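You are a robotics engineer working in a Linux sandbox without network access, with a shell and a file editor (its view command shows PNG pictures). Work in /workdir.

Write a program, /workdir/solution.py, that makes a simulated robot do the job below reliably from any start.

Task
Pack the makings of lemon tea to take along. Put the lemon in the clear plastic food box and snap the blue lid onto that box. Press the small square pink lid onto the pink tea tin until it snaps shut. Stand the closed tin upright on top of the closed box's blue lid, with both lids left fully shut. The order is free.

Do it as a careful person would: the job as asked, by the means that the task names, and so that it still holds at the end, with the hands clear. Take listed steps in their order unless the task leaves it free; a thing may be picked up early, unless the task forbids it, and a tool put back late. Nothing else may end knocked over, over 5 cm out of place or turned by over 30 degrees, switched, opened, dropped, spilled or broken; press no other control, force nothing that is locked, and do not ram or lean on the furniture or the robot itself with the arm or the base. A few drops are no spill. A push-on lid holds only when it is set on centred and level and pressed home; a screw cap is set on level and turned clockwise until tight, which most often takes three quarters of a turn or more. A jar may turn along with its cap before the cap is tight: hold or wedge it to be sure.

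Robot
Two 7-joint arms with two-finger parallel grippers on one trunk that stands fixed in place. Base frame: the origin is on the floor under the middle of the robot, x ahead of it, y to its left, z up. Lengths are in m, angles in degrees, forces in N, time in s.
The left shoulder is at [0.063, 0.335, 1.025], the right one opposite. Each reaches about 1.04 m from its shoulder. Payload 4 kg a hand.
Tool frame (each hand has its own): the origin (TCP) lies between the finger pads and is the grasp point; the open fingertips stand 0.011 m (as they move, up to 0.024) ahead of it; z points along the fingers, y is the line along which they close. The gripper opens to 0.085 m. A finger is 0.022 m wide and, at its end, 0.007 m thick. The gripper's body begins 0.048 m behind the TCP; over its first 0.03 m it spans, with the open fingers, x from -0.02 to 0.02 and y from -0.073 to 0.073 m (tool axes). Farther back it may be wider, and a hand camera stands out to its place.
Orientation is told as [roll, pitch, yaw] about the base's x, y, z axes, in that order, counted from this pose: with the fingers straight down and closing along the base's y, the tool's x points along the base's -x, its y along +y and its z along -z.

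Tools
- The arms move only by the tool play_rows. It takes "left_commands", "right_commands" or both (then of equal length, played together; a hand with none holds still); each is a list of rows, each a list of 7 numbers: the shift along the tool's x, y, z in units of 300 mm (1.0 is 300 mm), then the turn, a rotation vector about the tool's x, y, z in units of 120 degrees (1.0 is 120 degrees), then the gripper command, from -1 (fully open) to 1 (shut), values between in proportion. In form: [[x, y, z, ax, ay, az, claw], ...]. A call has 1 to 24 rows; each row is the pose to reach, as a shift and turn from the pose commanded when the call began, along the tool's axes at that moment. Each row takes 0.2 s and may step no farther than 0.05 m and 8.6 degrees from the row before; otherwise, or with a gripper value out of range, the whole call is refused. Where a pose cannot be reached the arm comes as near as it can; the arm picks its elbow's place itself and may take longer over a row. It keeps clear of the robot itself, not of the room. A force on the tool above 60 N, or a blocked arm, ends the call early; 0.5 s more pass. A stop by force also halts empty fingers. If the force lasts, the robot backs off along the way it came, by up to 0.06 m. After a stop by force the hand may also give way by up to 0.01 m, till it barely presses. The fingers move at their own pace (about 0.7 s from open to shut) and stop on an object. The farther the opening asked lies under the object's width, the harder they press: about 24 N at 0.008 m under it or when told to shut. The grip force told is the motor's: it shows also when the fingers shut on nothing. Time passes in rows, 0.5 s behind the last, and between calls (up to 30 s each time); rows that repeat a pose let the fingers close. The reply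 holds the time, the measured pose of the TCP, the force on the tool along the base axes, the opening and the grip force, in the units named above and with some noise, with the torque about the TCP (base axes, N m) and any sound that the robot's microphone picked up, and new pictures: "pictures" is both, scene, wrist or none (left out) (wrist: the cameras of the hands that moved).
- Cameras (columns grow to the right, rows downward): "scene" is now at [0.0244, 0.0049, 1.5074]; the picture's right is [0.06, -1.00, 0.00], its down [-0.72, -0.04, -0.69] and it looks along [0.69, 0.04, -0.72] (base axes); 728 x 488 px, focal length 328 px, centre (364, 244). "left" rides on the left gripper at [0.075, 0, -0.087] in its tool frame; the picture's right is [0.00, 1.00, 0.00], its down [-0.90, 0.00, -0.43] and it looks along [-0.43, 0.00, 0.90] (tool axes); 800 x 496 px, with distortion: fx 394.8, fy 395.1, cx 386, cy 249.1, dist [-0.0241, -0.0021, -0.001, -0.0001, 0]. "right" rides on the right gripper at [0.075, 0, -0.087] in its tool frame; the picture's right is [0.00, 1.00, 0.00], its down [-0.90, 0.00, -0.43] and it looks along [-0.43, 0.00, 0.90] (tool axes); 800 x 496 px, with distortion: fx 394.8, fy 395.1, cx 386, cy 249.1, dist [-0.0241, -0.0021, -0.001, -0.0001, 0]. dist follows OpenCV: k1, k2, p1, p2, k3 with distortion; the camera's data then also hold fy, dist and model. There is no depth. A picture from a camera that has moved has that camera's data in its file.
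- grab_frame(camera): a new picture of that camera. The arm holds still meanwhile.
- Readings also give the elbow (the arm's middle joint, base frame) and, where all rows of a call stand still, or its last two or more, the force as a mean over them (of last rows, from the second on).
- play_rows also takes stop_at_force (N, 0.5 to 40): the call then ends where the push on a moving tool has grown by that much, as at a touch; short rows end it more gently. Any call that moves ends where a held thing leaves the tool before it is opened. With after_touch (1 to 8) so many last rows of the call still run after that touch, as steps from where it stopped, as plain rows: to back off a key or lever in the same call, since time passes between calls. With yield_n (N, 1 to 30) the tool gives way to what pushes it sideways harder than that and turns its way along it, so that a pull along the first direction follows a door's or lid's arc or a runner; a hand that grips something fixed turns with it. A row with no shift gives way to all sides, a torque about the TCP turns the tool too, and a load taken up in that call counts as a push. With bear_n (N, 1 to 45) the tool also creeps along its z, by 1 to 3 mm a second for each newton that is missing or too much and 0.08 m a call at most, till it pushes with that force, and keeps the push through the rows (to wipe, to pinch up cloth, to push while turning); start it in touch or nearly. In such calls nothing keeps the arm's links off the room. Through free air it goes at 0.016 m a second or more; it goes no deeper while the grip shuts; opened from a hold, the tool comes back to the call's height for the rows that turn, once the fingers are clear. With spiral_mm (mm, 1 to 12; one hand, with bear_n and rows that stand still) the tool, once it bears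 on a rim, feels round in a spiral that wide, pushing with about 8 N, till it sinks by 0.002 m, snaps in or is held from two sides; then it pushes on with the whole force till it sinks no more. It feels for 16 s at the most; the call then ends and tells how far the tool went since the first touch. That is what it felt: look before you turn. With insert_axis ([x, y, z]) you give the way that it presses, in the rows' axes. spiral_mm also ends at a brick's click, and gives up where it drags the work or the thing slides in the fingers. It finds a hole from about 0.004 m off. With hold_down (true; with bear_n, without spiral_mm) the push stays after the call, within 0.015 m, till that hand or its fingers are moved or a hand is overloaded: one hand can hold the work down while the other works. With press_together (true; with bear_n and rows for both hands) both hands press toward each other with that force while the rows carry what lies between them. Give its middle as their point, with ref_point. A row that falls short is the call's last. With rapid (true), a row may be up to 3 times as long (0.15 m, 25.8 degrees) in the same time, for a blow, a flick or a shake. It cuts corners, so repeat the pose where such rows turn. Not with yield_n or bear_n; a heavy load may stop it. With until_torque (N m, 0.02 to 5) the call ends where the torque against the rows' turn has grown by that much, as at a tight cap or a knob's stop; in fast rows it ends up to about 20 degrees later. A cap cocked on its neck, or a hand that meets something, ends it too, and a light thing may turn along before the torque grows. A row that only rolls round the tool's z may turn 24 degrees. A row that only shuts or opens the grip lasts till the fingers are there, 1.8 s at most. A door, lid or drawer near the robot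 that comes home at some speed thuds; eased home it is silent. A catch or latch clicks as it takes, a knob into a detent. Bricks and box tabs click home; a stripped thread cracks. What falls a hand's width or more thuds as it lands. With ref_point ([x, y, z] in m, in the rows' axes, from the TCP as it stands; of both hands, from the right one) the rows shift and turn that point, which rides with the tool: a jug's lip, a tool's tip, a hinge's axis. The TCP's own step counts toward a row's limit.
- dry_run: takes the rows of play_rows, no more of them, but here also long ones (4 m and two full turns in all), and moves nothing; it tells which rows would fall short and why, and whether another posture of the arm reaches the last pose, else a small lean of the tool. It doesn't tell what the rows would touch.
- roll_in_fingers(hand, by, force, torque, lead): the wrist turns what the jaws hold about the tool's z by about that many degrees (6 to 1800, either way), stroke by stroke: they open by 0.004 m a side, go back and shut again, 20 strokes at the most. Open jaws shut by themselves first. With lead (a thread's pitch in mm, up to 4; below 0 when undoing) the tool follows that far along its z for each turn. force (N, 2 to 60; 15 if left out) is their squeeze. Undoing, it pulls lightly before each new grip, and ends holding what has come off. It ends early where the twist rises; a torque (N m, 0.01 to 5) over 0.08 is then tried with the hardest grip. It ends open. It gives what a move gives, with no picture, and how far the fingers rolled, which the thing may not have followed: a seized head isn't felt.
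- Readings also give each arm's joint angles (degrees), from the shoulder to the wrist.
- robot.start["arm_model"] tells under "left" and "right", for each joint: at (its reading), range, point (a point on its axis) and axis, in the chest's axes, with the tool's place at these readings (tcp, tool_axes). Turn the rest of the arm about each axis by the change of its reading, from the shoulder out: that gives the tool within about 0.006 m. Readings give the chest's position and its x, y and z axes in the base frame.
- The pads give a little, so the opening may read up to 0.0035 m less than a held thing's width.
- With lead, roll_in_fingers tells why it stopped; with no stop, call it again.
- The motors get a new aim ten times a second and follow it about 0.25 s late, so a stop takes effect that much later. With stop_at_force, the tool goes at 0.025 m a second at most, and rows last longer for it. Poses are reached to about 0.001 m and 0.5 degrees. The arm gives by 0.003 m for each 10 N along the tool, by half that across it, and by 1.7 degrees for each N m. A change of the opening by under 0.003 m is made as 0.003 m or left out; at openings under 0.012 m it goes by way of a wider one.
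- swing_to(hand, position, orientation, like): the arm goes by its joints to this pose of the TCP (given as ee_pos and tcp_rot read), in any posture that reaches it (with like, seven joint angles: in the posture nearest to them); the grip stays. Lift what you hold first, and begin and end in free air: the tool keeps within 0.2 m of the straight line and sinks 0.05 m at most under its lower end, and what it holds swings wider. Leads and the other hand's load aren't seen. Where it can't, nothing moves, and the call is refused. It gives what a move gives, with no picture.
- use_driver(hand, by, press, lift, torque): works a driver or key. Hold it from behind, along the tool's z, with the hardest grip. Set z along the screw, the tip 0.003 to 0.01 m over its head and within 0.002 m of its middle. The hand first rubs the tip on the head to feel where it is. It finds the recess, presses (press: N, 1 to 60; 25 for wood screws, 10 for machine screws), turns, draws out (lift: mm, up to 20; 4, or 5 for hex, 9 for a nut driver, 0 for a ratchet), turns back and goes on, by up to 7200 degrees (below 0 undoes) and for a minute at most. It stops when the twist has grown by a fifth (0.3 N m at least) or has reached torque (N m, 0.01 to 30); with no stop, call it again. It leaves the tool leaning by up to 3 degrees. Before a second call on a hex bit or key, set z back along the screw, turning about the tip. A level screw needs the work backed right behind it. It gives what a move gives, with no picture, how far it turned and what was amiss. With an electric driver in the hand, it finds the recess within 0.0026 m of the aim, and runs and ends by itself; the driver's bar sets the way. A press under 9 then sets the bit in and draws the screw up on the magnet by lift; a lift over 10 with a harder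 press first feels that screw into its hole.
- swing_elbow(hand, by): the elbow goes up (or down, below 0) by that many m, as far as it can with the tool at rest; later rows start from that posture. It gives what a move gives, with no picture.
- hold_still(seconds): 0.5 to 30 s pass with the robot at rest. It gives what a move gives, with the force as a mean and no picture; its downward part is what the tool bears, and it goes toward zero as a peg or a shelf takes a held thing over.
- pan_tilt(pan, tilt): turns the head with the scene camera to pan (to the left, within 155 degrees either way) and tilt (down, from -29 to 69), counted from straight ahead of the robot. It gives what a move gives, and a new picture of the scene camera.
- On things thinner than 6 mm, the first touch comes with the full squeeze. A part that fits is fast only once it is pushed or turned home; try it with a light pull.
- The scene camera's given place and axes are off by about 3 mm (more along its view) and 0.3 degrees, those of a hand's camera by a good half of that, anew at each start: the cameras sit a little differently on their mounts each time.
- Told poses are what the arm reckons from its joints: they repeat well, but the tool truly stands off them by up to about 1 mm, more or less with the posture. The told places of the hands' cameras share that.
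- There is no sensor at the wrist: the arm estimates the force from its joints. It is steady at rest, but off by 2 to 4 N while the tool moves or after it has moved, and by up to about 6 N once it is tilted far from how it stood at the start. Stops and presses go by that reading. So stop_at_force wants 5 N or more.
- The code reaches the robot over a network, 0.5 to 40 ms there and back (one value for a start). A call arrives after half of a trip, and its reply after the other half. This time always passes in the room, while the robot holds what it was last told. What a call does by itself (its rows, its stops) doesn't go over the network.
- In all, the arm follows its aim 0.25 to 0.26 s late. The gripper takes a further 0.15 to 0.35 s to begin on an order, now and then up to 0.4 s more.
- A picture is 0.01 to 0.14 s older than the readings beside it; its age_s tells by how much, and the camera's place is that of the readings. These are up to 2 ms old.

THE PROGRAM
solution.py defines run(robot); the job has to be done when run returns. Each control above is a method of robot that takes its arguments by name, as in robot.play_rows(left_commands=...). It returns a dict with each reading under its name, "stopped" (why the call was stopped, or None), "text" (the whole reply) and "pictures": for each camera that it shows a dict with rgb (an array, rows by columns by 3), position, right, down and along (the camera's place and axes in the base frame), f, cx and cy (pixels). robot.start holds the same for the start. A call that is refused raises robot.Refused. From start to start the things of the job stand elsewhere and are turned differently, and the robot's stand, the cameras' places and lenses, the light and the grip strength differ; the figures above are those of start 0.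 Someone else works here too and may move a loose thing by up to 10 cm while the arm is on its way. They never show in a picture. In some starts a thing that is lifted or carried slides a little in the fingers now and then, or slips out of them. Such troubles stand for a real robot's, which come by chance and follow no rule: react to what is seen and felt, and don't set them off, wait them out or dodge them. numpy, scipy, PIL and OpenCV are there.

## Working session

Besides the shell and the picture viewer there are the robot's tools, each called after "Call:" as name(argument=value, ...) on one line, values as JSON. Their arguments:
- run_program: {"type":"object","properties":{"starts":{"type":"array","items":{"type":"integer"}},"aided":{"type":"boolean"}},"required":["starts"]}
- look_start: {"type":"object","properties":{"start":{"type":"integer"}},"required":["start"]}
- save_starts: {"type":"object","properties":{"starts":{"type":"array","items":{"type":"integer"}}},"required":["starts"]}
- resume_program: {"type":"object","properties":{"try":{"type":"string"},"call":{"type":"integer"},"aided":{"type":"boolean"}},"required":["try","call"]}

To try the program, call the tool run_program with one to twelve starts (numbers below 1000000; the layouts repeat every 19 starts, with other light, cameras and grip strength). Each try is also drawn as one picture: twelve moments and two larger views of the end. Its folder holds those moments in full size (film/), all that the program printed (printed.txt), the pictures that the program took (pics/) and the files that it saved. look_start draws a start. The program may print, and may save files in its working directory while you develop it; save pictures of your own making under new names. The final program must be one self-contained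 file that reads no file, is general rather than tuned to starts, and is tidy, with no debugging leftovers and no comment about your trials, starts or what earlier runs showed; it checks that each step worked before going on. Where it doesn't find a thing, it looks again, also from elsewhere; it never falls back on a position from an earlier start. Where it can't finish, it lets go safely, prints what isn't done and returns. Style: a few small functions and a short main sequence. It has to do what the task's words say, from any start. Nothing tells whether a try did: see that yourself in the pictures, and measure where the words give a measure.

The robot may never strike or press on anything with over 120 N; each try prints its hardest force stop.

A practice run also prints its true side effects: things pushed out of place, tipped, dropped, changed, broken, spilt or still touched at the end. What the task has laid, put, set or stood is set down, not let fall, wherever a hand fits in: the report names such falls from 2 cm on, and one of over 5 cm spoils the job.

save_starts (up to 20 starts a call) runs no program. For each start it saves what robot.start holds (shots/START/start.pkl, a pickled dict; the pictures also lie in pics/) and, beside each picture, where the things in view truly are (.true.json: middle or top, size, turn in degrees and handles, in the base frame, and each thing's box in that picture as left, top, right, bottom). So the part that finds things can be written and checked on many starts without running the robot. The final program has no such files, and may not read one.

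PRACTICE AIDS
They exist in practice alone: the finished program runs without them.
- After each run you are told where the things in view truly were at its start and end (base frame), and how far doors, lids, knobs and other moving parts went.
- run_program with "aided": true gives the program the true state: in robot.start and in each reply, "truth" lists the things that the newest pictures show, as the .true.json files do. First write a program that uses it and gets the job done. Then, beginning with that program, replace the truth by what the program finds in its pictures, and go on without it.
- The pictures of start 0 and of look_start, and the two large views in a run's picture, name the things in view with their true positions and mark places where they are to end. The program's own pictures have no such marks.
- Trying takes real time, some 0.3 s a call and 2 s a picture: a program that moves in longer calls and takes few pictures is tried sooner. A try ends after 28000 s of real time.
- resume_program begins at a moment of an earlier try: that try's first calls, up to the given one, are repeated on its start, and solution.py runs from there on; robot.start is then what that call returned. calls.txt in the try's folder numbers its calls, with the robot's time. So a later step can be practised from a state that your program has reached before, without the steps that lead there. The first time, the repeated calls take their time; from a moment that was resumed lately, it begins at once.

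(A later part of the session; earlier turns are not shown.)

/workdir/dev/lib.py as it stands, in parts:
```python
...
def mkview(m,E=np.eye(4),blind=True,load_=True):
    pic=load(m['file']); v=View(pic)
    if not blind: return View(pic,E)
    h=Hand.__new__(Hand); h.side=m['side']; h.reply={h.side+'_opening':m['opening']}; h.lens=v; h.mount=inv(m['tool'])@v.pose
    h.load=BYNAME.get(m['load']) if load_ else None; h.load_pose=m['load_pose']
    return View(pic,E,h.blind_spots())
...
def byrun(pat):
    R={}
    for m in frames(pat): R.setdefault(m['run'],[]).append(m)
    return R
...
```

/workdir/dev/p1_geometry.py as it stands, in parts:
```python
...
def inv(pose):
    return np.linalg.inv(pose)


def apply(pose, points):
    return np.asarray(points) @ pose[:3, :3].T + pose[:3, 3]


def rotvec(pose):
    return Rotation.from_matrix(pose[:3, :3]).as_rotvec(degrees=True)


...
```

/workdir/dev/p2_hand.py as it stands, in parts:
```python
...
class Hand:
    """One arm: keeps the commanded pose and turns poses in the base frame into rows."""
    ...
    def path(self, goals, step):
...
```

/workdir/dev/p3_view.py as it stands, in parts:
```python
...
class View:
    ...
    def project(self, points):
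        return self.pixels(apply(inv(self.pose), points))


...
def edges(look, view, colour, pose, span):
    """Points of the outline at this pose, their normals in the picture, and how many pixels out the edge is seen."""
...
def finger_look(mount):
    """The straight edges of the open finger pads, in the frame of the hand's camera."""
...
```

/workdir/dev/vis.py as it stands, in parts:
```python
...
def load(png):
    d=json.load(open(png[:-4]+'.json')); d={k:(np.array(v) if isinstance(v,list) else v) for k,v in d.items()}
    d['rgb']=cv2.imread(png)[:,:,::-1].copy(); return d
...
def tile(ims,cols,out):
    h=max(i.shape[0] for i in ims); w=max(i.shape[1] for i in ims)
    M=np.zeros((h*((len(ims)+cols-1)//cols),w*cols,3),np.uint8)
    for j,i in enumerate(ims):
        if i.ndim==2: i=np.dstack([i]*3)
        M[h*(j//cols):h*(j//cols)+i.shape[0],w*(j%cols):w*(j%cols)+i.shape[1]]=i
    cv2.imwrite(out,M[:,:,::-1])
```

```bash
cd /workdir && cat dev/p2_hand.py dev/p4_plan.py
```

```text
# ---------------------------------------------------------------- the hands

class Hand:
    """One arm: keeps the commanded pose and turns poses in the base frame into rows."""

    def __init__(self, robot, side):
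        self.robot, self.side, self.reply = robot, side, robot.start
        self.shoulder = SHOULDER[side]
        self.aim, self.asked = self.pose, OPEN
        self.lens = View(robot.start["pictures"][side])
        self.mount = inv(self.pose) @ self.lens.pose
        self.mount_error = np.eye(4)
        self.load = self.load_pose = None

    @property
    def pose(self):
        pose = shift(*self.reply[self.side + "_ee_pos"])
        pose[:3, :3] = Rotation.from_euler("xyz", self.reply[self.side + "_tcp_rot"], degrees=True).as_matrix()
        return pose @ turn(y=180)

    @property
    def opening(self):
        return self.reply[self.side + "_opening"]

    @property
    def force(self):
        return np.array(self.reply[self.side + "_contact_force"])

    def bearing(self, pose):
        x, y = pose[:2, 3] - self.shoulder[:2]
        return np.degrees(np.arctan2(y, x))

    def strain(self, pose):
        """How awkward a tool pose is for this arm; infinite where it cannot be taken."""
        arm = apply(pose, (0, 0, -WRIST)) - self.shoulder
        span = np.linalg.norm(arm)
        twist = abs((yaw_of(pose) - self.bearing(pose) + 180) % 360 - 180)
        if span > REACH or twist > 135 or arm @ pose[:3, 2] < -0.55 * span:
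            return np.inf
        return (twist / 120) ** 2 + (tilt_of(pose) / 35) ** 2 + (max(span - 0.67, 0) / 0.05) ** 2

    def path(self, goals, step):
        poses = [self.aim]
        for goal in goals:
            start = poses[-1]
            angle = np.linalg.norm(rotvec(inv(start) @ goal))
            count = int(max(apart(start, goal) / step, angle / min(8.0, 600 * step))) + 1
            poses += [blend(start, goal, (k + 1) / count) for k in range(count)]
        return poses[1:]

    def play(self, poses, **options):
        steps = [inv(self.aim) @ pose for pose in poses]
        rows = [np.r_[s[:3, 3] / 0.3, rotvec(s) / 120, 1 - 2 * self.asked / OPEN].tolist() for s in steps]
        self.reply = self.robot.play_rows(**{self.side + "_commands": rows}, **options)
        reached = self.pose
        if self.reply["stopped"]:
            self.aim = min(self.path(poses, 0.0005), key=lambda pose: mismatch(pose, reached))
        else:
            self.aim = poses[-1]

    def move(self, *goals, step=0.04, feel=None):
        """Go through the poses. With feel (N), stop at a touch and return whether there was one."""
        poses = self.path(goals, step)
        for first in range(0, len(poses), 24):
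            self.play(poses[first:first + 24], **({"stop_at_force": feel} if feel else {}))
            error = mismatch(self.aim, self.pose)
            self.aim = blend(self.aim, self.pose, 1.0 if error > 0.004 else 0.15)
            if self.load and abs(self.opening - GRIP[self.load]) > GRIP_PLAY[self.load]:
                lost, self.load = self.load, None
                raise Setback(f"the {lost.name} slipped out of the fingers")
            if self.reply["stopped"] and feel:
                return True
            if self.reply["stopped"] or error > 0.015:
                raise Setback(f"the {self.side} arm did not get where it was sent")
        return False

    def grip(self, opening):
        self.asked = opening
        self.play([self.aim])

    def travel(self, goal, height):
        """Go to a pose by way of a safe height."""
        rise, fall = (at_height(pose, max(pose[2, 3], height)) for pose in (self.aim, goal))
        swing = (yaw_of(rise) + yaw_of(fall)) / 2 - yaw_of(blend(rise, fall, 0.5))
        middle = blend(rise, fall, 0.5)
        if abs(swing) > 90:
            middle = shift(*middle[:3, 3]) @ pointing((yaw_of(rise) + yaw_of(fall)) / 2)
        self.move(rise, self.drawn_in(middle), fall, goal)

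    def drawn_in(self, pose):
        """The pose, pulled level toward the shoulder as far as the arm's length demands."""
        arm = apply(pose, (0, 0, -WRIST)) - self.shoulder
        share = np.sqrt(REACH ** 2 - arm[2] ** 2) / np.linalg.norm(arm[:2])
        return shift(*arm[:2] * min(share - 1, 0)) @ pose

    def blind_spots(self):
        """Where in its picture the hand's camera sees only the fingers or what they hold."""
        half, tip = self.opening / 2, fingertip(self.opening)
        parts = []
        for side in (-1, 1):
            parts.append([(x, side * (half + y), tip - z)
                          for x, y, z in product((-0.012, 0.012), (0, 0.009), (0, 0.04))])
            parts.append([(x, side * (half + y), tip - z) for x in (-0.015, 0.015)
                          for y, z in ((0.007, 0.015), (0.014, 0.015), (0.036, 0.055), (0.036, 0.07), (-0.012, 0.06))])
        if self.load:
            parts.append(apply(self.load_pose, hull(self.load)))
        mask = np.zeros(self.lens.rgb.shape[:2], np.uint8)
        for part in parts:
            pixels = self.lens.pixels(apply(inv(self.mount), part))
            cv2.fillConvexPoly(mask, cv2.convexHull(pixels.astype(np.int32)), 1)
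        return cv2.dilate(mask, np.ones((13, 13), np.uint8)) > 0

    def look(self):
        picture = self.robot.grab_frame(camera=self.side)["pictures"][self.side]
        return View(picture, self.mount_error, self.blind_spots())


def mismatch(a, b):
    """The distance of two poses, a degree counted as a millimetre."""
    return apart(a, b) + 0.001 * np.linalg.norm(rotvec(inv(a) @ b))


def hull(thing):
    if thing is LEMON:
        return np.vstack([ring(thing.length * np.cos(a), thing.width * np.cos(a), thing.corner * np.cos(a),
                               thing.height / 2 * (1 + np.sin(a)), 16)[0] for a in np.linspace(-1.3, 1.3, 7)])
    return np.vstack([ring(thing.length, thing.width, thing.corner, z, 40)[0] for z in (0, thing.height)])


GRIP = {LEMON: 0.057, BLUE: 0.012, PINK: 0.082}
GRIP_PLAY = {LEMON: 0.012, BLUE: 0.004, PINK: 0.004}


# ---------------------------------------------------------------- choosing poses

def gripper_balls(opening):
    """Balls (x, y, z, radius in the tool's frame) that fill out fingers, body, wrist and camera."""
    half, tip = opening / 2, fingertip(opening)
    balls = [(0, 0, z, 0.046) for z in (-0.11, -0.14, -0.18, -0.22, -0.26)]
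    balls += [(0.08, 0, -0.097, 0.032), (0, 0, -0.07, 0.024)]
    for side in (-1, 1):
        balls += [(x, side * (half + 0.004), tip - 0.005, 0.006) for x in (-0.007, 0.007)]
        balls += [(0, side * (half + 0.002), tip - 0.022, 0.013), (0, side * (half + 0.007), tip - 0.04, 0.016),
                  (0, side * (half + 0.012), tip - 0.062, 0.02), (0, side * 0.045, -0.08, 0.026),
                  (0.06, side * 0.03, -0.17, 0.03)]
    return np.array(balls)


def distance_to(thing, pose, points):
    """From points to a thing; the food box counts as hollow."""
    local = apply(inv(pose), points)
    over = np.abs(local[:, :2]) - (thing.length / 2 - thing.corner, thing.width / 2 - thing.corner)
    beside = np.linalg.norm(np.maximum(over, 0), axis=1) + np.minimum(over.max(axis=1), 0) - thing.corner
    if thing is BOX:
        beside = np.abs(beside + 0.005) - 0.005
    above = local[:, 2] - thing.height
    return np.hypot(np.maximum(beside, 0), np.maximum(above, 0)) + np.minimum(np.maximum(beside, above), 0)


def crowding(tool, opening, obstacles):
    """A cost that grows steeply as the gripper comes within 2 cm of the obstacles."""
    balls = gripper_balls(opening)
    centres = apply(tool, balls[:, :3])
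    gaps = [(distance_to(thing, pose, centres) - balls[:, 3]).min() for thing, pose in obstacles.items()]
    return sum((max(0.02 - gap, 0) / 0.008) ** 3 for gap in gaps)


def tips_at(point, attitude, opening):
    """The tool pose whose fingers' lowest edge lies at the point."""
    edge = -0.011 * np.clip(attitude[2, 0] / 0.08, -1, 1)
    return shift(*point) @ attitude @ shift(x=-edge, z=-fingertip(opening))


PITCHES = (-10, 0, 8, 15, 20, 25, 30, 35, 40, 45, 52)


def blue_grips():
    """Pinches of the raised edge, as (cost, tool pose in the lid's frame)."""
    for heading, side, pitch in product((0, 90, 180, 270), (-1, 1), PITCHES):
        across = (BLUE.length if heading % 180 else BLUE.width) / 2 - RIDGE / 2
        grip = tips_at((0, side * across, PANEL[BLUE]), pointing(0, pitch), RIDGE)
        yield (1.5 if heading % 180 else 0) + (pitch / 30) ** 2, turn(z=heading) @ grip


def pink_grips(depth):
    """Grips across the lid, the fingertips that far under its top."""
    for heading, pitch in product((0, 90, 180, 270), PITCHES):
        behind = -0.010 * np.sign(pitch) * max(1 - abs(pitch) / 40, 0)
        yield 0, turn(z=heading) @ tips_at((behind, 0, PINK.height - depth), pointing(0, pitch), PINK.width)


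def lemon_grips():
    for heading, pitch, roll in product((0, 180), PITCHES, (-24, -16, -8, 0, 8, 16, 24)):
        yield (roll / 20) ** 2, shift(z=LEMON.height / 2) @ turn(x=roll) @ pointing(heading, pitch) @ shift(z=-0.006)


def seats(lid, vessel_pose):
    """The poses in which a lid sits loosely on its vessel."""
    seat = vessel_pose @ shift(z=VESSEL[lid].height - SKIRT[lid])
    return [seat @ turn(z=angle) for angle in range(0, 360, 90 if lid is PINK else 180)]


def any_way_round(pose):
    return [pose @ turn(z=angle) for angle in range(0, 360, 15)]


def effort(hand, tool, opening, obstacles, rise):
    """The cost of working at a tool pose and of coming down on it from that much higher."""
    cost = hand.strain(shift(z=rise) @ tool) + hand.strain(tool)
    return cost + crowding(tool, opening, obstacles) if np.isfinite(cost) else cost


def cheapest(options, failure):
    """The choice with the least finite cost among (cost, choice) pairs."""
    cost, choice = min(options, key=lambda option: option[0], default=(np.inf, None))
    if not np.isfinite(cost):
        raise Setback(failure)
    return choice


def viewpoint(hand, thing, pose, near=None):
    """A tool pose from which the hand sees a thing's top: from overhead, or turned like and close to near."""
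    top = apply(pose, (0, 0, thing.height))
    rim = apply(pose, ring(thing.length + 0.02, thing.width + 0.02, thing.corner, thing.height, 24)[0])
    blind, options = hand.blind_spots(), []
    if near is None:
        for pitch, height in product((12, 18, 24, 30, 36, 42), (0.19, 0.23, 0.27)):
            tool = pointing(hand.bearing(pose), pitch)
            tool = shift(*top + (0, 0, height) - apply(tool, hand.mount[:3, 3])) @ tool
            tool = at_height(tool, max(tool[2, 3], TABLE + 0.16))
            drawn = shift(x=-1e-4) @ hand.drawn_in(tool)
            options.append((20 * apart(tool, drawn) + 3 * height, drawn))
    else:
        for x, y, z in product(np.arange(-0.15, 0.16, 0.03), np.arange(-0.15, 0.16, 0.03), (0, 0.03, 0.06)):
            options.append((8 * np.hypot(x, y) + 15 * z, shift(x, y, z) @ near))
    return cheapest([(cost + 0.3 * hand.strain(tool)
                      - 6 * in_sight(blind, hand.lens.pixels(apply(inv(tool @ hand.mount), rim))).mean(), tool)
                     for cost, tool in options], f"the {thing.name} is too far off to look at")
```

```bash
cd /workdir && cat dev/a1.py dev/lib.py dev/data.py dev/vis.py; ls runs | head -80; nproc; free -g
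```

```text
import pickle, time
LOG=open('log.txt','w')
def log(*a): print(*a,file=LOG,flush=True)
def fmt(p): return f"{np.round(p[:3,3],4).tolist()} yaw {yaw_of(p):.1f} tilt {tilt_of(p):.1f}"
class Spy:
    def __init__(s,r):
        s.r=r; s.start=r.start; s.Refused=r.Refused; s.n=0; s.T={}; s.raw={}; s.eat(r.start); s.meta=[]
    def eat(s,r):
        for x in r.get('truth') or []:
            if 'centre' not in x: continue
            n={'lemon':LEMON,'food box':BOX,'tea tin':TIN}.get(x['name'])
            if x['name']=='lid': n=BLUE if max(x['size'])>0.15 else PINK
            if n:
                raw=(x['centre'],x.get('yaw'),x.get('tilt'),x['foot_top_z'])
                if s.raw.get(n.name)!=raw: log('      TRUE',n.name,*raw)
                s.raw[n.name]=raw
                s.T[n]=shift(*x['centre'])@turn(z=x.get('yaw',0))@shift(z=-n.height/2+0.0003)
    def __getattr__(s,k):
        def f(**kw):
            r=getattr(s.r,k)(**kw); s.n+=1
            if k=='play_rows':
                h='left' if 'left_commands' in kw else 'right'
                ex=[l[:150].replace('the force on the tool changed by as much as was asked; the commanded pose now lies on the row','FORCE')[:110] for l in r['text'].split('\n') if not l.startswith(('left_','right_','chest','head p','time','left j','right j'))]
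                log(f"  {s.n} t{r['time_s']} {h[0]} n{len(kw[h+'_commands'])}",r[h+'_ee_pos'],r[h+'_tcp_rot'],'F',r[h+'_contact_force'],'op',r[h+'_opening'],[int(j) for j in r[h+'_joint angles']],*ex)
            else: log(f'  {s.n}',k,kw)
            s.eat(r); return r
        return f
def run(robot):
    robot=Spy(robot); H={s:Hand(robot,s) for s in ('left','right')}; T=robot.T
    def look(h,tag):
        v=h.look(); robot.meta.append(dict(n=robot.n,side=h.side,tag=tag,truth=dict(robot.raw),tool=h.pose,cam=v.pose,opening=h.opening,load=h.load and h.load.name,load_pose=h.load_pose))
        pickle.dump(robot.meta,open('meta.pkl','wb'))
    def rest(h): return shift(0.50,0.55 if h.side=='left' else -0.55,1.05)@pointing(0,20)
    def take(side):
        for h in H.values():
            if h.side!=side and apart(h.aim,rest(h))>0.01: h.travel(rest(h),0.95)
        return H.get(side)
    for h in H.values():
        y=0.3 if h.side=='left' else -0.12
        am=robot.start['arm_model'][h.side]; way=np.sign(am['at'][6]*am['axis'][6][2])
        h.move(shift(0.5,h.shoulder[1],1.06)@pointing(90*way),shift(0.64,y,1.08)@pointing(0,24)); look(h,'survey')
    def others(*ex): return {t:p for t,p in T.items() if t not in ex}
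    def inspect(h,t,tag=''):
        h.travel(viewpoint(h,t,T[t]),0.92); look(h,'top '+t.name+tag)
    def fetch(t,grips,goals,target,op,op2,ex,clear):
        for attempt in range(4):
          try:
            t0=time.time(); opts=[]
            for h in H.values():
                for c,g in grips:
                    c+=effort(h,T[t]@g,op,others(t,*ex),clear-T[t][2,3])
                    if np.isfinite(c): opts.append((c+min(effort(h,q@g,op2,others(t,*ex,*([] if t is LEMON else [target,LEMON])),clear-q[2,3]) for q in goals()),(h,g)))
            h,g=cheapest(opts,'no grip'); log('PLAN',t.name,h.side,min(o[0] for o in opts),fmt(T[t]@g),time.time()-t0)
            take(h.side); p=T[t]; h.asked=OPEN
            inspect(h,t)
            if apart(p,T[t])>0.005: raise Setback('moved')
            h.asked=op; h.travel(shift(z=0.035 if t is not LEMON else 0.05)@T[t]@g,0.92); look(h,'hover '+t.name)
            if apart(p,T[t])>0.005: raise Setback('moved')
            h.move(T[t]@g,step=0.005,feel=7); h.grip(0.052 if t is LEMON else 0); look(h,'gripped '+t.name)
            if abs(h.opening-GRIP[t])>GRIP_PLAY[t]: raise Setback('missed')
            h.load=t; h.load_pose=inv(h.pose)@T[t]
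            def goal(): return cheapest([(effort(h,q@g,op2,others(t,*ex,*([] if t is LEMON else [target,LEMON])),clear-q[2,3]),q) for q in goals()],'no goal')
            near=at_height(goal(),clear)@g
            h.travel(viewpoint(h,target,T[target],near),near[2,3]); look(h,'carry '+target.name)
            near=at_height(goal(),clear)@g
            h.move(near); look(h,'over '+target.name)
            if t is not LEMON: h.load_pose=inv(h.pose)@T[t]
            return h,goal()
          except Setback as e:
            log('SETBACK',e); print('SETBACK',e); h.load=None; robot.hold_still(seconds=1); look(h,'setback'); h.grip(OPEN); h.move(h.drawn_in(at_height(h.aim,0.95))); look(h,'setback'); inspect(h,t,' again')
        raise Setback('gave up')
    def hook(h,lid,seat):
        g=inv(h.load_pose); v=VESSEL[lid]
        back=apply(inv(seat),h.shoulder)[:2]
        sx,sy=[np.sign(a if abs(a)>0.04 else b) for a,b in zip(g[:2,3],back)]
        d=0.009; A=np.array([sx*v.length/2,sy*v.width/2,0])
        tilt=shift(*A)@turn(x=-sy*np.degrees(d/v.width),y=sx*np.degrees(d/v.length))@shift(*-A)
        def at(off,z,t=tilt): return seat@shift(sx*off,sy*off,SKIRT[lid]+z)@t@g
        h.move(at(0.004,0.012),step=0.006); look(h,'tilted '+lid.name)
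        h.move(at(0.004,-0.006),at(-0.002,-0.006),at(-0.002,-0.006,np.eye(4)),step=0.002,feel=10)
        touched=h.move(at(-0.001,-0.007,np.eye(4)),at(-0.001,-SKIRT[lid]-0.004,np.eye(4)),step=0.002,feel=6)
        log('HOOK',lid.name,touched,round((h.pose@h.load_pose)[2,3]-seat[2,3],4)); look(h,'seated '+lid.name)
        h.load=None; h.grip(0.03 if lid is BLUE else OPEN); h.move(shift(z=0.03)@h.aim); h.asked=OPEN
        inspect(h,lid,' loose')
        pt=apply(T[lid],(0,0,PANEL[lid]))
        q=cheapest([(effort(h,q,0,others(lid,v,LEMON),0.03),q) for q in [tips_at(pt,pointing(h.bearing(T[lid])+a,p),0) for a in (-60,-30,0,30,60) for p in PITCHES]],'no press')
        h.asked=0; h.travel(shift(z=0.012)@q,0.92)
        h.move(shift(z=-0.008)@q,step=0.002,feel=6); z0=h.pose[2,3]; a0=h.aim; f0=h.force
        snap=False
        if z0-q[2,3]>0.003 or T[lid][2,3]>seat[2,3]+0.003: raise Setback('not seated '+lid.name)
        for k in range(16):
            e=shift(*(h.force-f0)[:2]*0.0006,-0.004)@h.aim
            h.play([blend(h.aim,e,0.5),e])
            snap='snap' in h.reply['text']
            if snap or np.linalg.norm(h.force)>47: break
        log(lid.name,'touch',round(z0-q[2,3],4),'snap',snap,k,round(h.force[2]),round(h.pose[2,3]-z0,4))
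        h.move(a0,shift(z=0.03)@q,step=0.01); h.asked=OPEN; inspect(h,lid,' shut')
    try:
        take(None); robot.pan_tilt(pan=5,tilt=45)
        inspect(take('right'),BOX); inspect(take('left'),TIN)
        h,q=fetch(LEMON,list(lemon_grips()),lambda:any_way_round(T[BOX]@shift(z=0.004)),BOX,OPEN,0.07,[],0.885)
        q=q@inv(h.load_pose); h.move(shift(z=0.03)@q,step=0.02); h.move(shift(z=-0.01)@q,step=0.004,feel=6); h.load=None; h.grip(0.07); h.move(shift(z=0.08)@h.aim,step=0.02); h.asked=OPEN; inspect(h,BOX,' filled')
        h,q=fetch(BLUE,list(blue_grips()),lambda:seats(BLUE,T[BOX]),BOX,0.035,0.03,[],0.85); hook(h,BLUE,q)
        h,q=fetch(PINK,list(pink_grips(0.0165)),lambda:seats(PINK,T[TIN]),TIN,OPEN,OPEN,[],0.89); hook(h,PINK,q)
        h,q=fetch(PINK,list(pink_grips(0.026)),lambda:any_way_round(T[BLUE]@shift(z=0.013+0.098)),BLUE,OPEN,OPEN,[TIN],0.845+0.098)
        q=q@inv(h.load_pose); h.move(shift(z=-0.006)@q,step=0.003,feel=6); h.load=None; h.grip(OPEN); h.move(h.aim@shift(z=-0.05),step=0.01); inspect(h,PINK,' stacked')
    except Setback as e: print('FAILED',e)
import sys,types,pickle,os
import numpy as np, cv2
src=''.join(open(f'/workdir/dev/{p}.py').read() for p in ('p1_geometry','p3_view','p2_hand','p4_plan'))
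S=types.ModuleType('S'); exec(compile(src,'S','exec'),S.__dict__)
globals().update({k:v for k,v in S.__dict__.items() if not k.startswith('__')})
from dev.vis import load,tile
from dev.data import frames
BYNAME={t.name:t for t in (LEMON,BOX,TIN,BLUE,PINK)}
def tpose(m,t):
    c,yaw,tilt,ft=m['truth'][t.name]
    z=c[2]-t.height/2
    if abs(z-0.76)<0.0012: z=0.76
    return shift(c[0],c[1],z)@turn(z=yaw)
def mkview(m,E=np.eye(4),blind=True,load_=True):
    pic=load(m['file']); v=View(pic)
    if not blind: return View(pic,E)
    h=Hand.__new__(Hand); h.side=m['side']; h.reply={h.side+'_opening':m['opening']}; h.lens=v; h.mount=inv(m['tool'])@v.pose
    h.load=BYNAME.get(m['load']) if load_ else None; h.load_pose=m['load_pose']
    return View(pic,E,h.blind_spots())
def draw(v,look,pose,size=500,gain=1.0,m=25):
    pts,n,out,st=edges(look,v,look.colour(v.rgb),pose,3); uv=v.project(apply(pose,pts))
    if len(uv)==0: return np.zeros((10,10,3),np.uint8)
    lo=np.maximum(uv.min(0)-m,0).astype(int); hi=(uv.max(0)+m).astype(int)
    im=np.clip(v.rgb*gain,0,255).astype(np.uint8); im[v.blind&(np.indices(v.blind.shape).sum(0)%6==0)]=(0,0,255)
    im=im[lo[1]:hi[1],lo[0]:hi[0]]; sc=size/max(im.shape[:2]); im=cv2.resize(im,None,fx=sc,fy=sc,interpolation=cv2.INTER_CUBIC)
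    for u,o,s in zip(uv,out,st): cv2.circle(im,tuple(((u-lo+.5)*sc).astype(int).tolist()),1,(0,255,0) if abs(o)<1.5 and s>.5 else (255,0,0),-1)
    return im
def err(t,p,q,tool=None):
    d=p[:3,3]-q[:3,3]
    if tool is not None: d=turn(z=-yaw_of(tool))[:3,:3]@d
    s=90 if t.length==t.width else 180
    return np.r_[d*1000,(yaw_of(p)-yaw_of(q)+s/2)%s-s/2,tilt_of(p)]
def byrun(pat):
    R={}
    for m in frames(pat): R.setdefault(m['run'],[]).append(m)
    return R
def calib(ms):
    vs=[mkview(m,blind=False) for m in ms]; mount=inv(ms[0]['tool'])@vs[0].pose
    for v in vs: v.pose=np.eye(4)
    s=fit(S.finger_look(mount),vs,np.eye(4),(0.003,0.003,0.003,0.05,0.05,0.2),(20,12,6,3,3))
    return inv(s.pose),s
np.set_printoptions(precision=2,suppress=True,linewidth=200)
import glob,pickle,re,os,numpy as np
from dev.vis import load,tile
def frames(pattern):
    for d in sorted(glob.glob('/workdir/runs/'+pattern)):
        if not os.path.exists(d+'/meta.pkl'): continue
        M=pickle.load(open(d+'/meta.pkl','rb'))
        fs=[f for f in sorted(glob.glob(d+'/pics/*.png')) if not os.path.basename(f).startswith('000') and ('scene' not in f or any(m['side']=='scene' for m in M))]
        if len(fs)!=len(M): print('mismatch',d,len(fs),len(M))
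        for m,f in zip(M,fs):
            m['file']=f; m['run']=os.path.basename(d); yield m
import numpy as np, cv2, pickle, json
def load(png):
    d=json.load(open(png[:-4]+'.json')); d={k:(np.array(v) if isinstance(v,list) else v) for k,v in d.items()}
    d['rgb']=cv2.imread(png)[:,:,::-1].copy(); return d
def project(pic,P):
    d=np.asarray(P)-pic['position']; z=d@pic['along']; x=d@pic['right']/z; y=d@pic['down']/z
    k1,k2,p1,p2,k3=pic.get('dist',np.zeros(5)); r=x*x+y*y; g=1+r*(k1+r*(k2+r*k3))
    return np.stack([(x*g+2*p1*x*y+p2*(r+2*x*x))*pic['f']+pic['cx'],(y*g+p1*(r+2*y*y)+2*p2*x*y)*pic.get('fy',pic['f'])+pic['cy']],-1)
def ortho(pic,c,yaw,z,half,res):
    a=np.arange(-half[0],half[0],res); b=np.arange(-half[1],half[1],res)
    U,V=np.meshgrid(a,b); cs,sn=np.cos(np.radians(yaw)),np.sin(np.radians(yaw))
    P=np.stack([c[0]+cs*U-sn*V,c[1]+sn*U+cs*V,np.full_like(U,z)],-1)
    uv=project(pic,P).astype(np.float32)
    return cv2.remap(pic['rgb'],uv[...,0],uv[...,1],cv2.INTER_CUBIC)
def rrect(L,W,r,n=8):
    pts=[]
    for k,(sx,sy) in enumerate([(1,1),(-1,1),(-1,-1),(1,-1)]):
        for a in np.linspace(0,np.pi/2,n)+k*np.pi/2: pts.append([sx*(L/2-r)+r*np.cos(a),sy*(W/2-r)+r*np.sin(a)])
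    return np.array(pts)
def place(pts,c,yaw,z):
    cs,sn=np.cos(np.radians(yaw)),np.sin(np.radians(yaw))
    return np.c_[c[0]+cs*pts[:,0]-sn*pts[:,1],c[1]+sn*pts[:,0]+cs*pts[:,1],np.full(len(pts),z)]
def crop(pic,loops,sc=4,m=15,off=0.5,size=None):
    uv=[project(pic,l) for l in loops]; a=np.vstack(uv); lo=np.maximum(a.min(0)-m,0).astype(int); hi=(a.max(0)+m).astype(int)
    im=pic['rgb'][lo[1]:hi[1],lo[0]:hi[0]]
    if size: sc=size/max(im.shape[:2])
    im=cv2.resize(im,None,fx=sc,fy=sc,interpolation=cv2.INTER_CUBIC)
    for u in uv: cv2.polylines(im,[(((u-lo+off)*sc-0.5)*16).astype(np.int32)],True,(0,255,0),1,cv2.LINE_AA,4)
    return im
def tile(ims,cols,out):
    h=max(i.shape[0] for i in ims); w=max(i.shape[1] for i in ims)
    M=np.zeros((h*((len(ims)+cols-1)//cols),w*cols,3),np.uint8)
    for j,i in enumerate(ims):
        if i.ndim==2: i=np.dstack([i]*3)
        M[h*(j//cols):h*(j//cols)+i.shape[0],w*(j%cols):w*(j%cols)+i.shape[1]]=i
    cv2.imwrite(out,M[:,:,::-1])
002_start0
003_start0
004_start1
005_start1
006_start0
006_start2
007_start0
007_start2
008_start1
008_start10
008_start11
008_start12
008_start2
008_start3
008_start4
008_start5
008_start6
008_start7
008_start8
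008_start9
009_start12
009_start13
009_start14
009_start15
009_start16
009_start17
009_start18
009_start4
009_start5
009_start7
009_start8
009_start9
2
               total        used        free      shared  buff/cache   available
Mem:               3           0           3           0           0           3
Swap:              0           0           0
```

```bash
cd /workdir && cat > t.py <<'EOF'
from dev.lib import *
R=byrun('009_start13')
for r,ms in R.items():
    for i,m in enumerate(ms): print(i,m['side'],m['tag'],os.path.basename(m['file']),round(m['opening'],4))
    sel=[m for m in ms if m['tag'] in('survey','top food box','top tea tin','top blue lid','top pink lid')][:6]
    tile([load(m['file'])['rgb'] for m in sel],2,'pics/v1.png')
EOF
python t.py
```

```text
0 left survey 003_left.png 0.0853
1 right survey 006_right.png 0.0853
2 right top food box 012_right.png 0.0853
3 left top tea tin 016_left.png 0.0853
4 left top lemon 019_left.png 0.0853
5 left hover lemon 021_left.png 0.0853
6 left gripped lemon 025_left.png 0.0552
7 left carry food box 028_left.png 0.0552
8 left over food box 030_left.png 0.0552
9 left top food box filled 037_left.png 0.0853
10 right top blue lid 041_right.png 0.0853
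11 right hover blue lid 044_right.png 0.0351
12 right gripped blue lid 047_right.png 0.012
13 right carry food box 050_right.png 0.012
14 right over food box 052_right.png 0.012
15 right tilted blue lid 054_right.png 0.012
16 right seated blue lid 058_right.png 0.012
17 right top blue lid loose 063_right.png 0.0853
18 right top blue lid shut 075_right.png 0.0853
19 left top pink lid 079_left.png 0.0853
20 left hover pink lid 081_left.png 0.0853
21 left gripped pink lid 085_left.png 0.0816
22 left carry tea tin 089_left.png 0.0816
23 left over tea tin 091_left.png 0.0816
24 left tilted pink lid 093_left.png 0.0816
25 left seated pink lid 097_left.png 0.0816
26 left top pink lid loose 102_left.png 0.0853
27 left top pink lid shut 111_left.png 0.0853
28 left top pink lid 113_left.png 0.0853
29 left hover pink lid 115_left.png 0.0853
30 left gripped pink lid 119_left.png 0.0816
31 left carry blue lid 121_left.png 0.0816
32 left over blue lid 123_left.png 0.0816
33 left top pink lid stacked 129_left.png 0.0853
```

View /workdir/pics/v1.png

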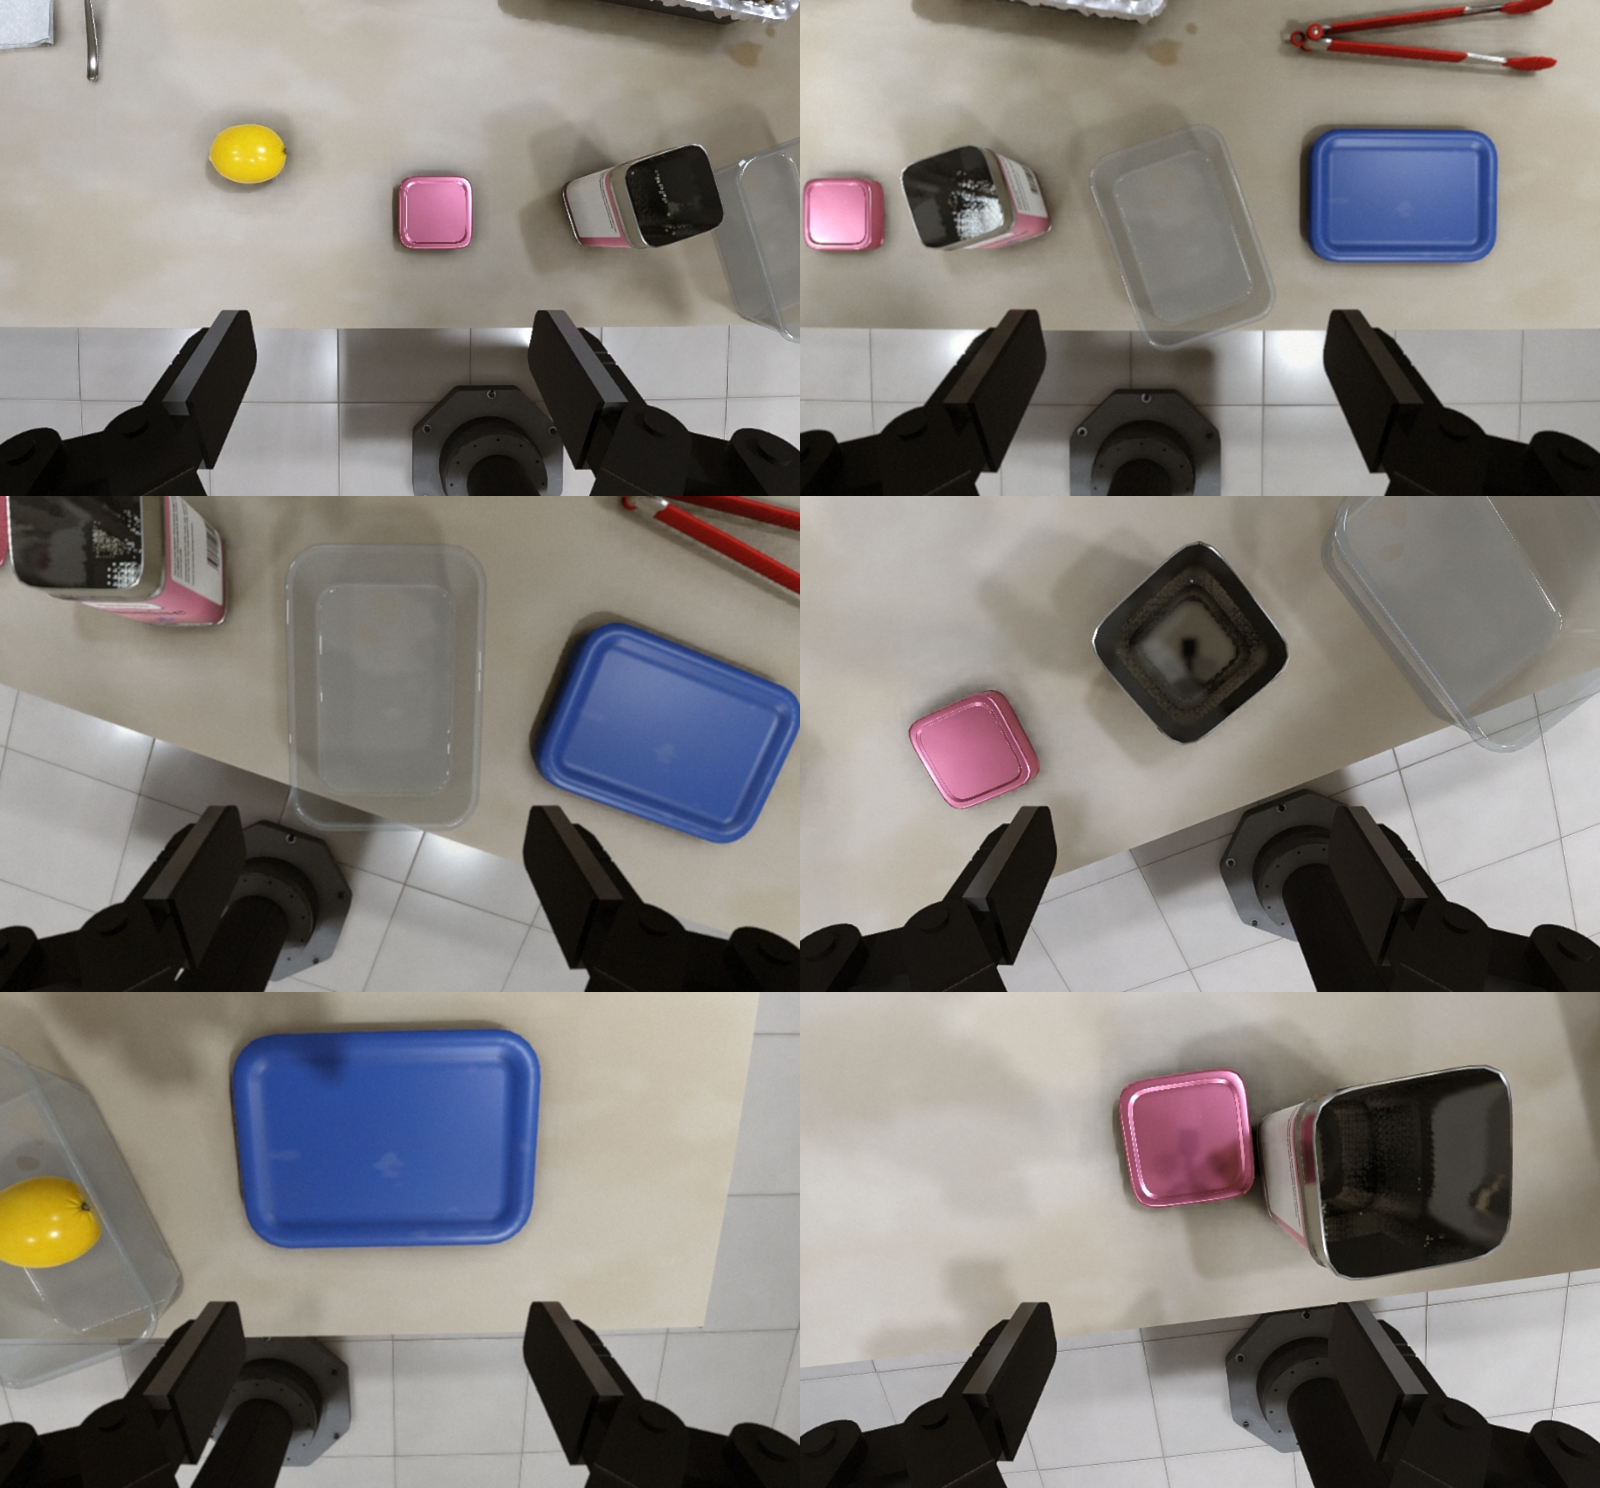

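```bash
cd /workdir && cat > t.py <<'EOF'
from dev.lib import *
R=byrun('00[89]*')
ms=[m for r in R.values() for m in r if m['tag']=='survey']
# mean picture of fingers in a normalised camera
ims=[]
for m in ms[:4]:
    v=mkview(m,blind=False); mount=inv(m['tool'])@v.pose
    print(apply(mount,(0,0,0))*1000, rotvec(mount), v.focal, v.centre, v.dist)
    v.pose=np.eye(4); L=finger_look(mount)
    uv=v.project(L.rings[0]); lo=np.array([190,290]); sc=5
    im=(np.clip(v.rgb/255,0,1)**0.5*255).astype(np.uint8)
    for x0 in (170,510):
        c=cv2.resize(im[290:480,x0:x0+110],None,fx=sc,fy=sc,interpolation=cv2.INTER_CUBIC)
        for u in uv: cv2.circle(c,tuple(((u-(x0,290)+.5)*sc).astype(int).tolist()),2,(0,255,0),-1)
        ims.append(c)
tile(ims[:4],4,'pics/v1.png')
EOF
python t.py
```

```text
[ 75.29  -0.35 -87.4 ] [-19.97 -19.97  88.51] [394.8 395.1] [386.  249.1] [-0.02 -0.   -0.   -0.    0.  ]
[ 75.26  -0.17 -86.76] [-19.97 -19.96  88.5 ] [394.8 395.1] [386.  249.1] [-0.02 -0.   -0.   -0.    0.  ]
[ 75.01  -0.16 -87.13] [-20.13 -19.96  88.45] [394.8 395.1] [386.  249.1] [-0.02 -0.   -0.   -0.    0.  ]
[ 75.16  -0.38 -86.37] [-20.07 -20.01  88.39] [394.8 395.1] [386.  249.1] [-0.02 -0.   -0.   -0.    0.  ]
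```

View /workdir/pics/v1.png

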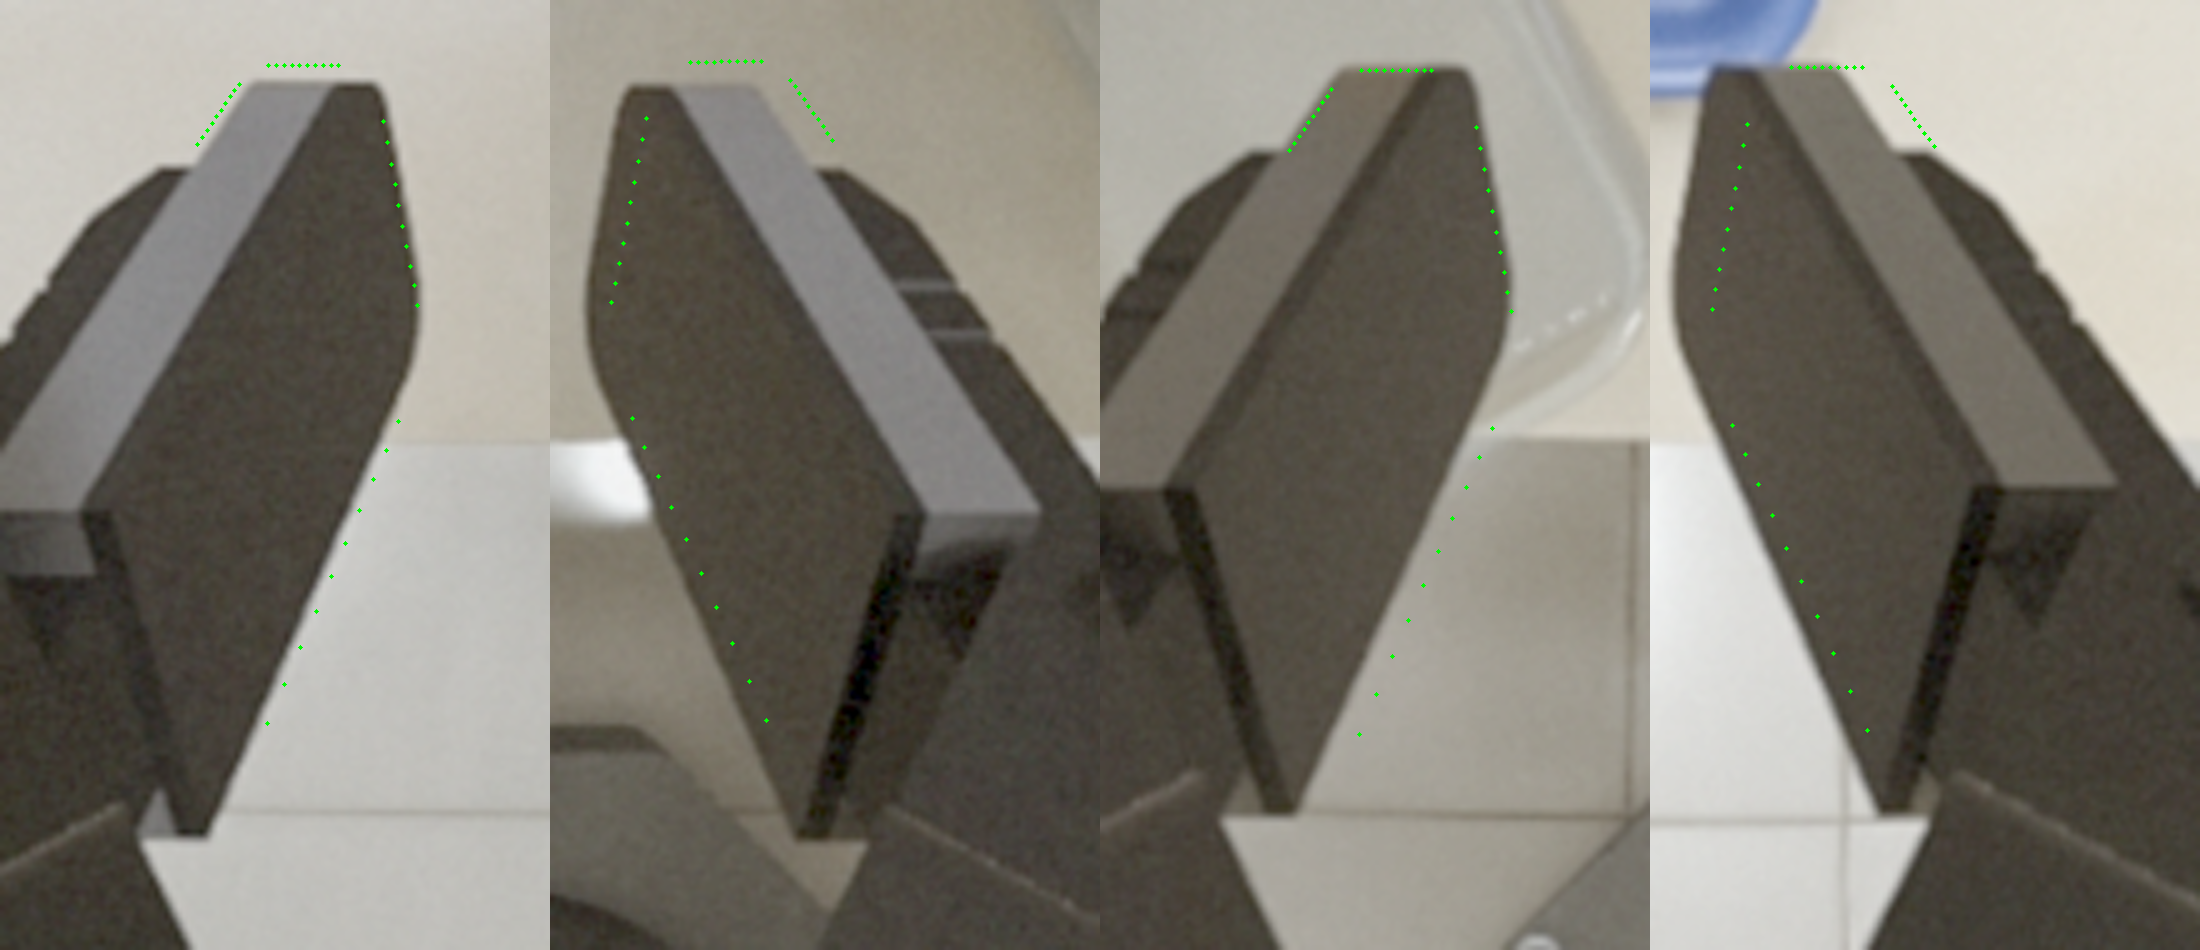

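```bash
cd /workdir && cat > t.py <<'EOF'
from dev.lib import *
import glob
print({(p['f'],p['cx'],p['cy']) for s in range(20) for k,p in pickle.load(open(f'shots/{s}/start.pkl','rb'))['pictures'].items()})
for s in range(4):
    st=pickle.load(open(f'shots/{s}/start.pkl','rb'))
    class Rb: start=st
    for side in ('left','right'):
        h=Hand(Rb,side); print(h.mount[:3,3]*1000,rotvec(h.mount), st['pictures'][side]['along'])
R=byrun('00[789]*')
MOUNT=h.mount
from scipy.optimize import least_squares
seen=set(); D=[]
for r,ms in R.items():
    s=r.split('start')[1]
    if s in seen: continue
    seen.add(s)
    for m in ms[:2]:
        v=mkview(m,blind=False); v.pose=np.eye(4); L=finger_look(MOUNT)
        f=fit(L,[v],np.eye(4),(0.003,0.003,0.003,0.05,0.05,0.2),(20,12,6))
        p,n,o,stg=edges(L,v,L.colour(v.rgb),f.pose,5)
        uv=v.project(apply(f.pose,p))+n*o[:,None]
        o0=((uv-v.project(p))*n).sum(1)
        D.append((uv,n)); 
        if len(D)<9: print(s,m['side'],np.median(o0.reshape(8,10),axis=1))
pickle.dump((MOUNT,D),open('pics/fingers.pkl','wb'))
O=np.array([np.median(((uv-v.project(L.rings[0]))*n).sum(1).reshape(8,10),axis=1) for uv,n in D])
print(len(O),O.mean(0),O.std(0)); print(np.linalg.svd(O-O.mean(0))[1]/np.sqrt(len(O)))
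print(ms[0]['truth'])
EOF
python t.py
```

```text
{(378.1, 364.0, 244.0), (350.9, 364.0, 244.0), (328.1, 364.0, 244.0), (316.1, 364.0, 244.0), (322.7, 364.0, 244.0), (290.9, 364.0, 244.0), (308.0, 364.0, 244.0), (296.4, 364.0, 244.0), (348.7, 364.0, 244.0), (311.3, 364.0, 244.0), (304.0, 364.0, 244.0), (311.7, 364.0, 244.0), (282.7, 364.0, 244.0), (294.7, 364.0, 244.0), (394.8, 386.0, 249.1), (356.1, 364.0, 244.0), (342.3, 364.0, 244.0), (338.0, 364.0, 244.0), (329.1, 364.0, 244.0), (338.9, 364.0, 244.0), (275.0, 364.0, 244.0)}
[ 74.9   -0.33 -87.2 ] [-19.92 -19.96  88.33] [ 0.43 -0.   -0.9 ]
[ 75.1   -0.28 -86.4 ] [-19.91 -20.03  88.34] [ 0.43 -0.   -0.9 ]
[ 74.65   0.3  -87.13] [-20.01 -19.96  88.44] [ 0.43  0.   -0.9 ]
[ 74.6    0.07 -86.8 ] [-20.01 -19.98  88.44] [ 0.43 -0.   -0.9 ]
[ 75.25   0.3  -86.93] [-19.95 -20.    88.45] [ 0.43 -0.   -0.9 ]
[ 74.55  -0.1  -86.93] [-20.01 -19.97  88.46] [ 0.43  0.   -0.9 ]
[ 74.7   0.1 -87.5] [-19.94 -19.93  88.35] [ 0.43  0.   -0.9 ]
[ 74.5  -0.3 -87. ] [-20.03 -19.97  88.39] [ 0.43  0.   -0.9 ]
0 left [ -9.59 -18.19  12.21  12.84 -11.4   -3.61  -2.57   0.47]
0 right [-9.38 -3.2  -0.65  0.77 -9.51 -1.35 -3.04 -0.95]
2 left [-4.22 -0.   -0.69 -2.38 -4.3  -3.24  2.63  0.57]
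2 right [-3.69 -1.28  0.71 -1.65 -3.88 -3.57  3.37  0.91]
1 left [-5.83 -7.56  5.68  4.39 -5.23 -4.44  2.32  0.19]
1 right [-2.49 -8.59  8.98  5.12 -2.58 -0.89  0.88 -3.06]
10 left [-3.37 -5.97  5.72  3.06 -3.66 -3.78  3.06 -0.09]
10 right [-12.31   0.55  -7.54  -3.97 -11.54  -6.46   1.01   3.81]
38 [-7.85 -3.81  0.14  0.68 -7.83 -3.29 -0.08  0.13] [3.36 4.7  4.68 4.29 3.4  3.98 3.66 3.97]
[8.49 6.11 4.39 0.82 0.71 0.42 0.25 0.11]
{'lemon': ([0.81, 0.144, 0.788], 170.0, 0, [0.76, 0.817]), 'food box': ([0.726, -0.062, 0.791], 162.0, 0, [0.76, 0.823]), 'tea tin': ([0.669, 0.145, 0.816], -72.0, 0, [0.76, 0.873]), 'blue lid': ([0.72, -0.35, 0.768], -90.0, 0, [0.76, 0.777]), 'pink lid': ([0.7, 0.25, 0.769], -90.0, 0, [0.76, 0.778])}
```

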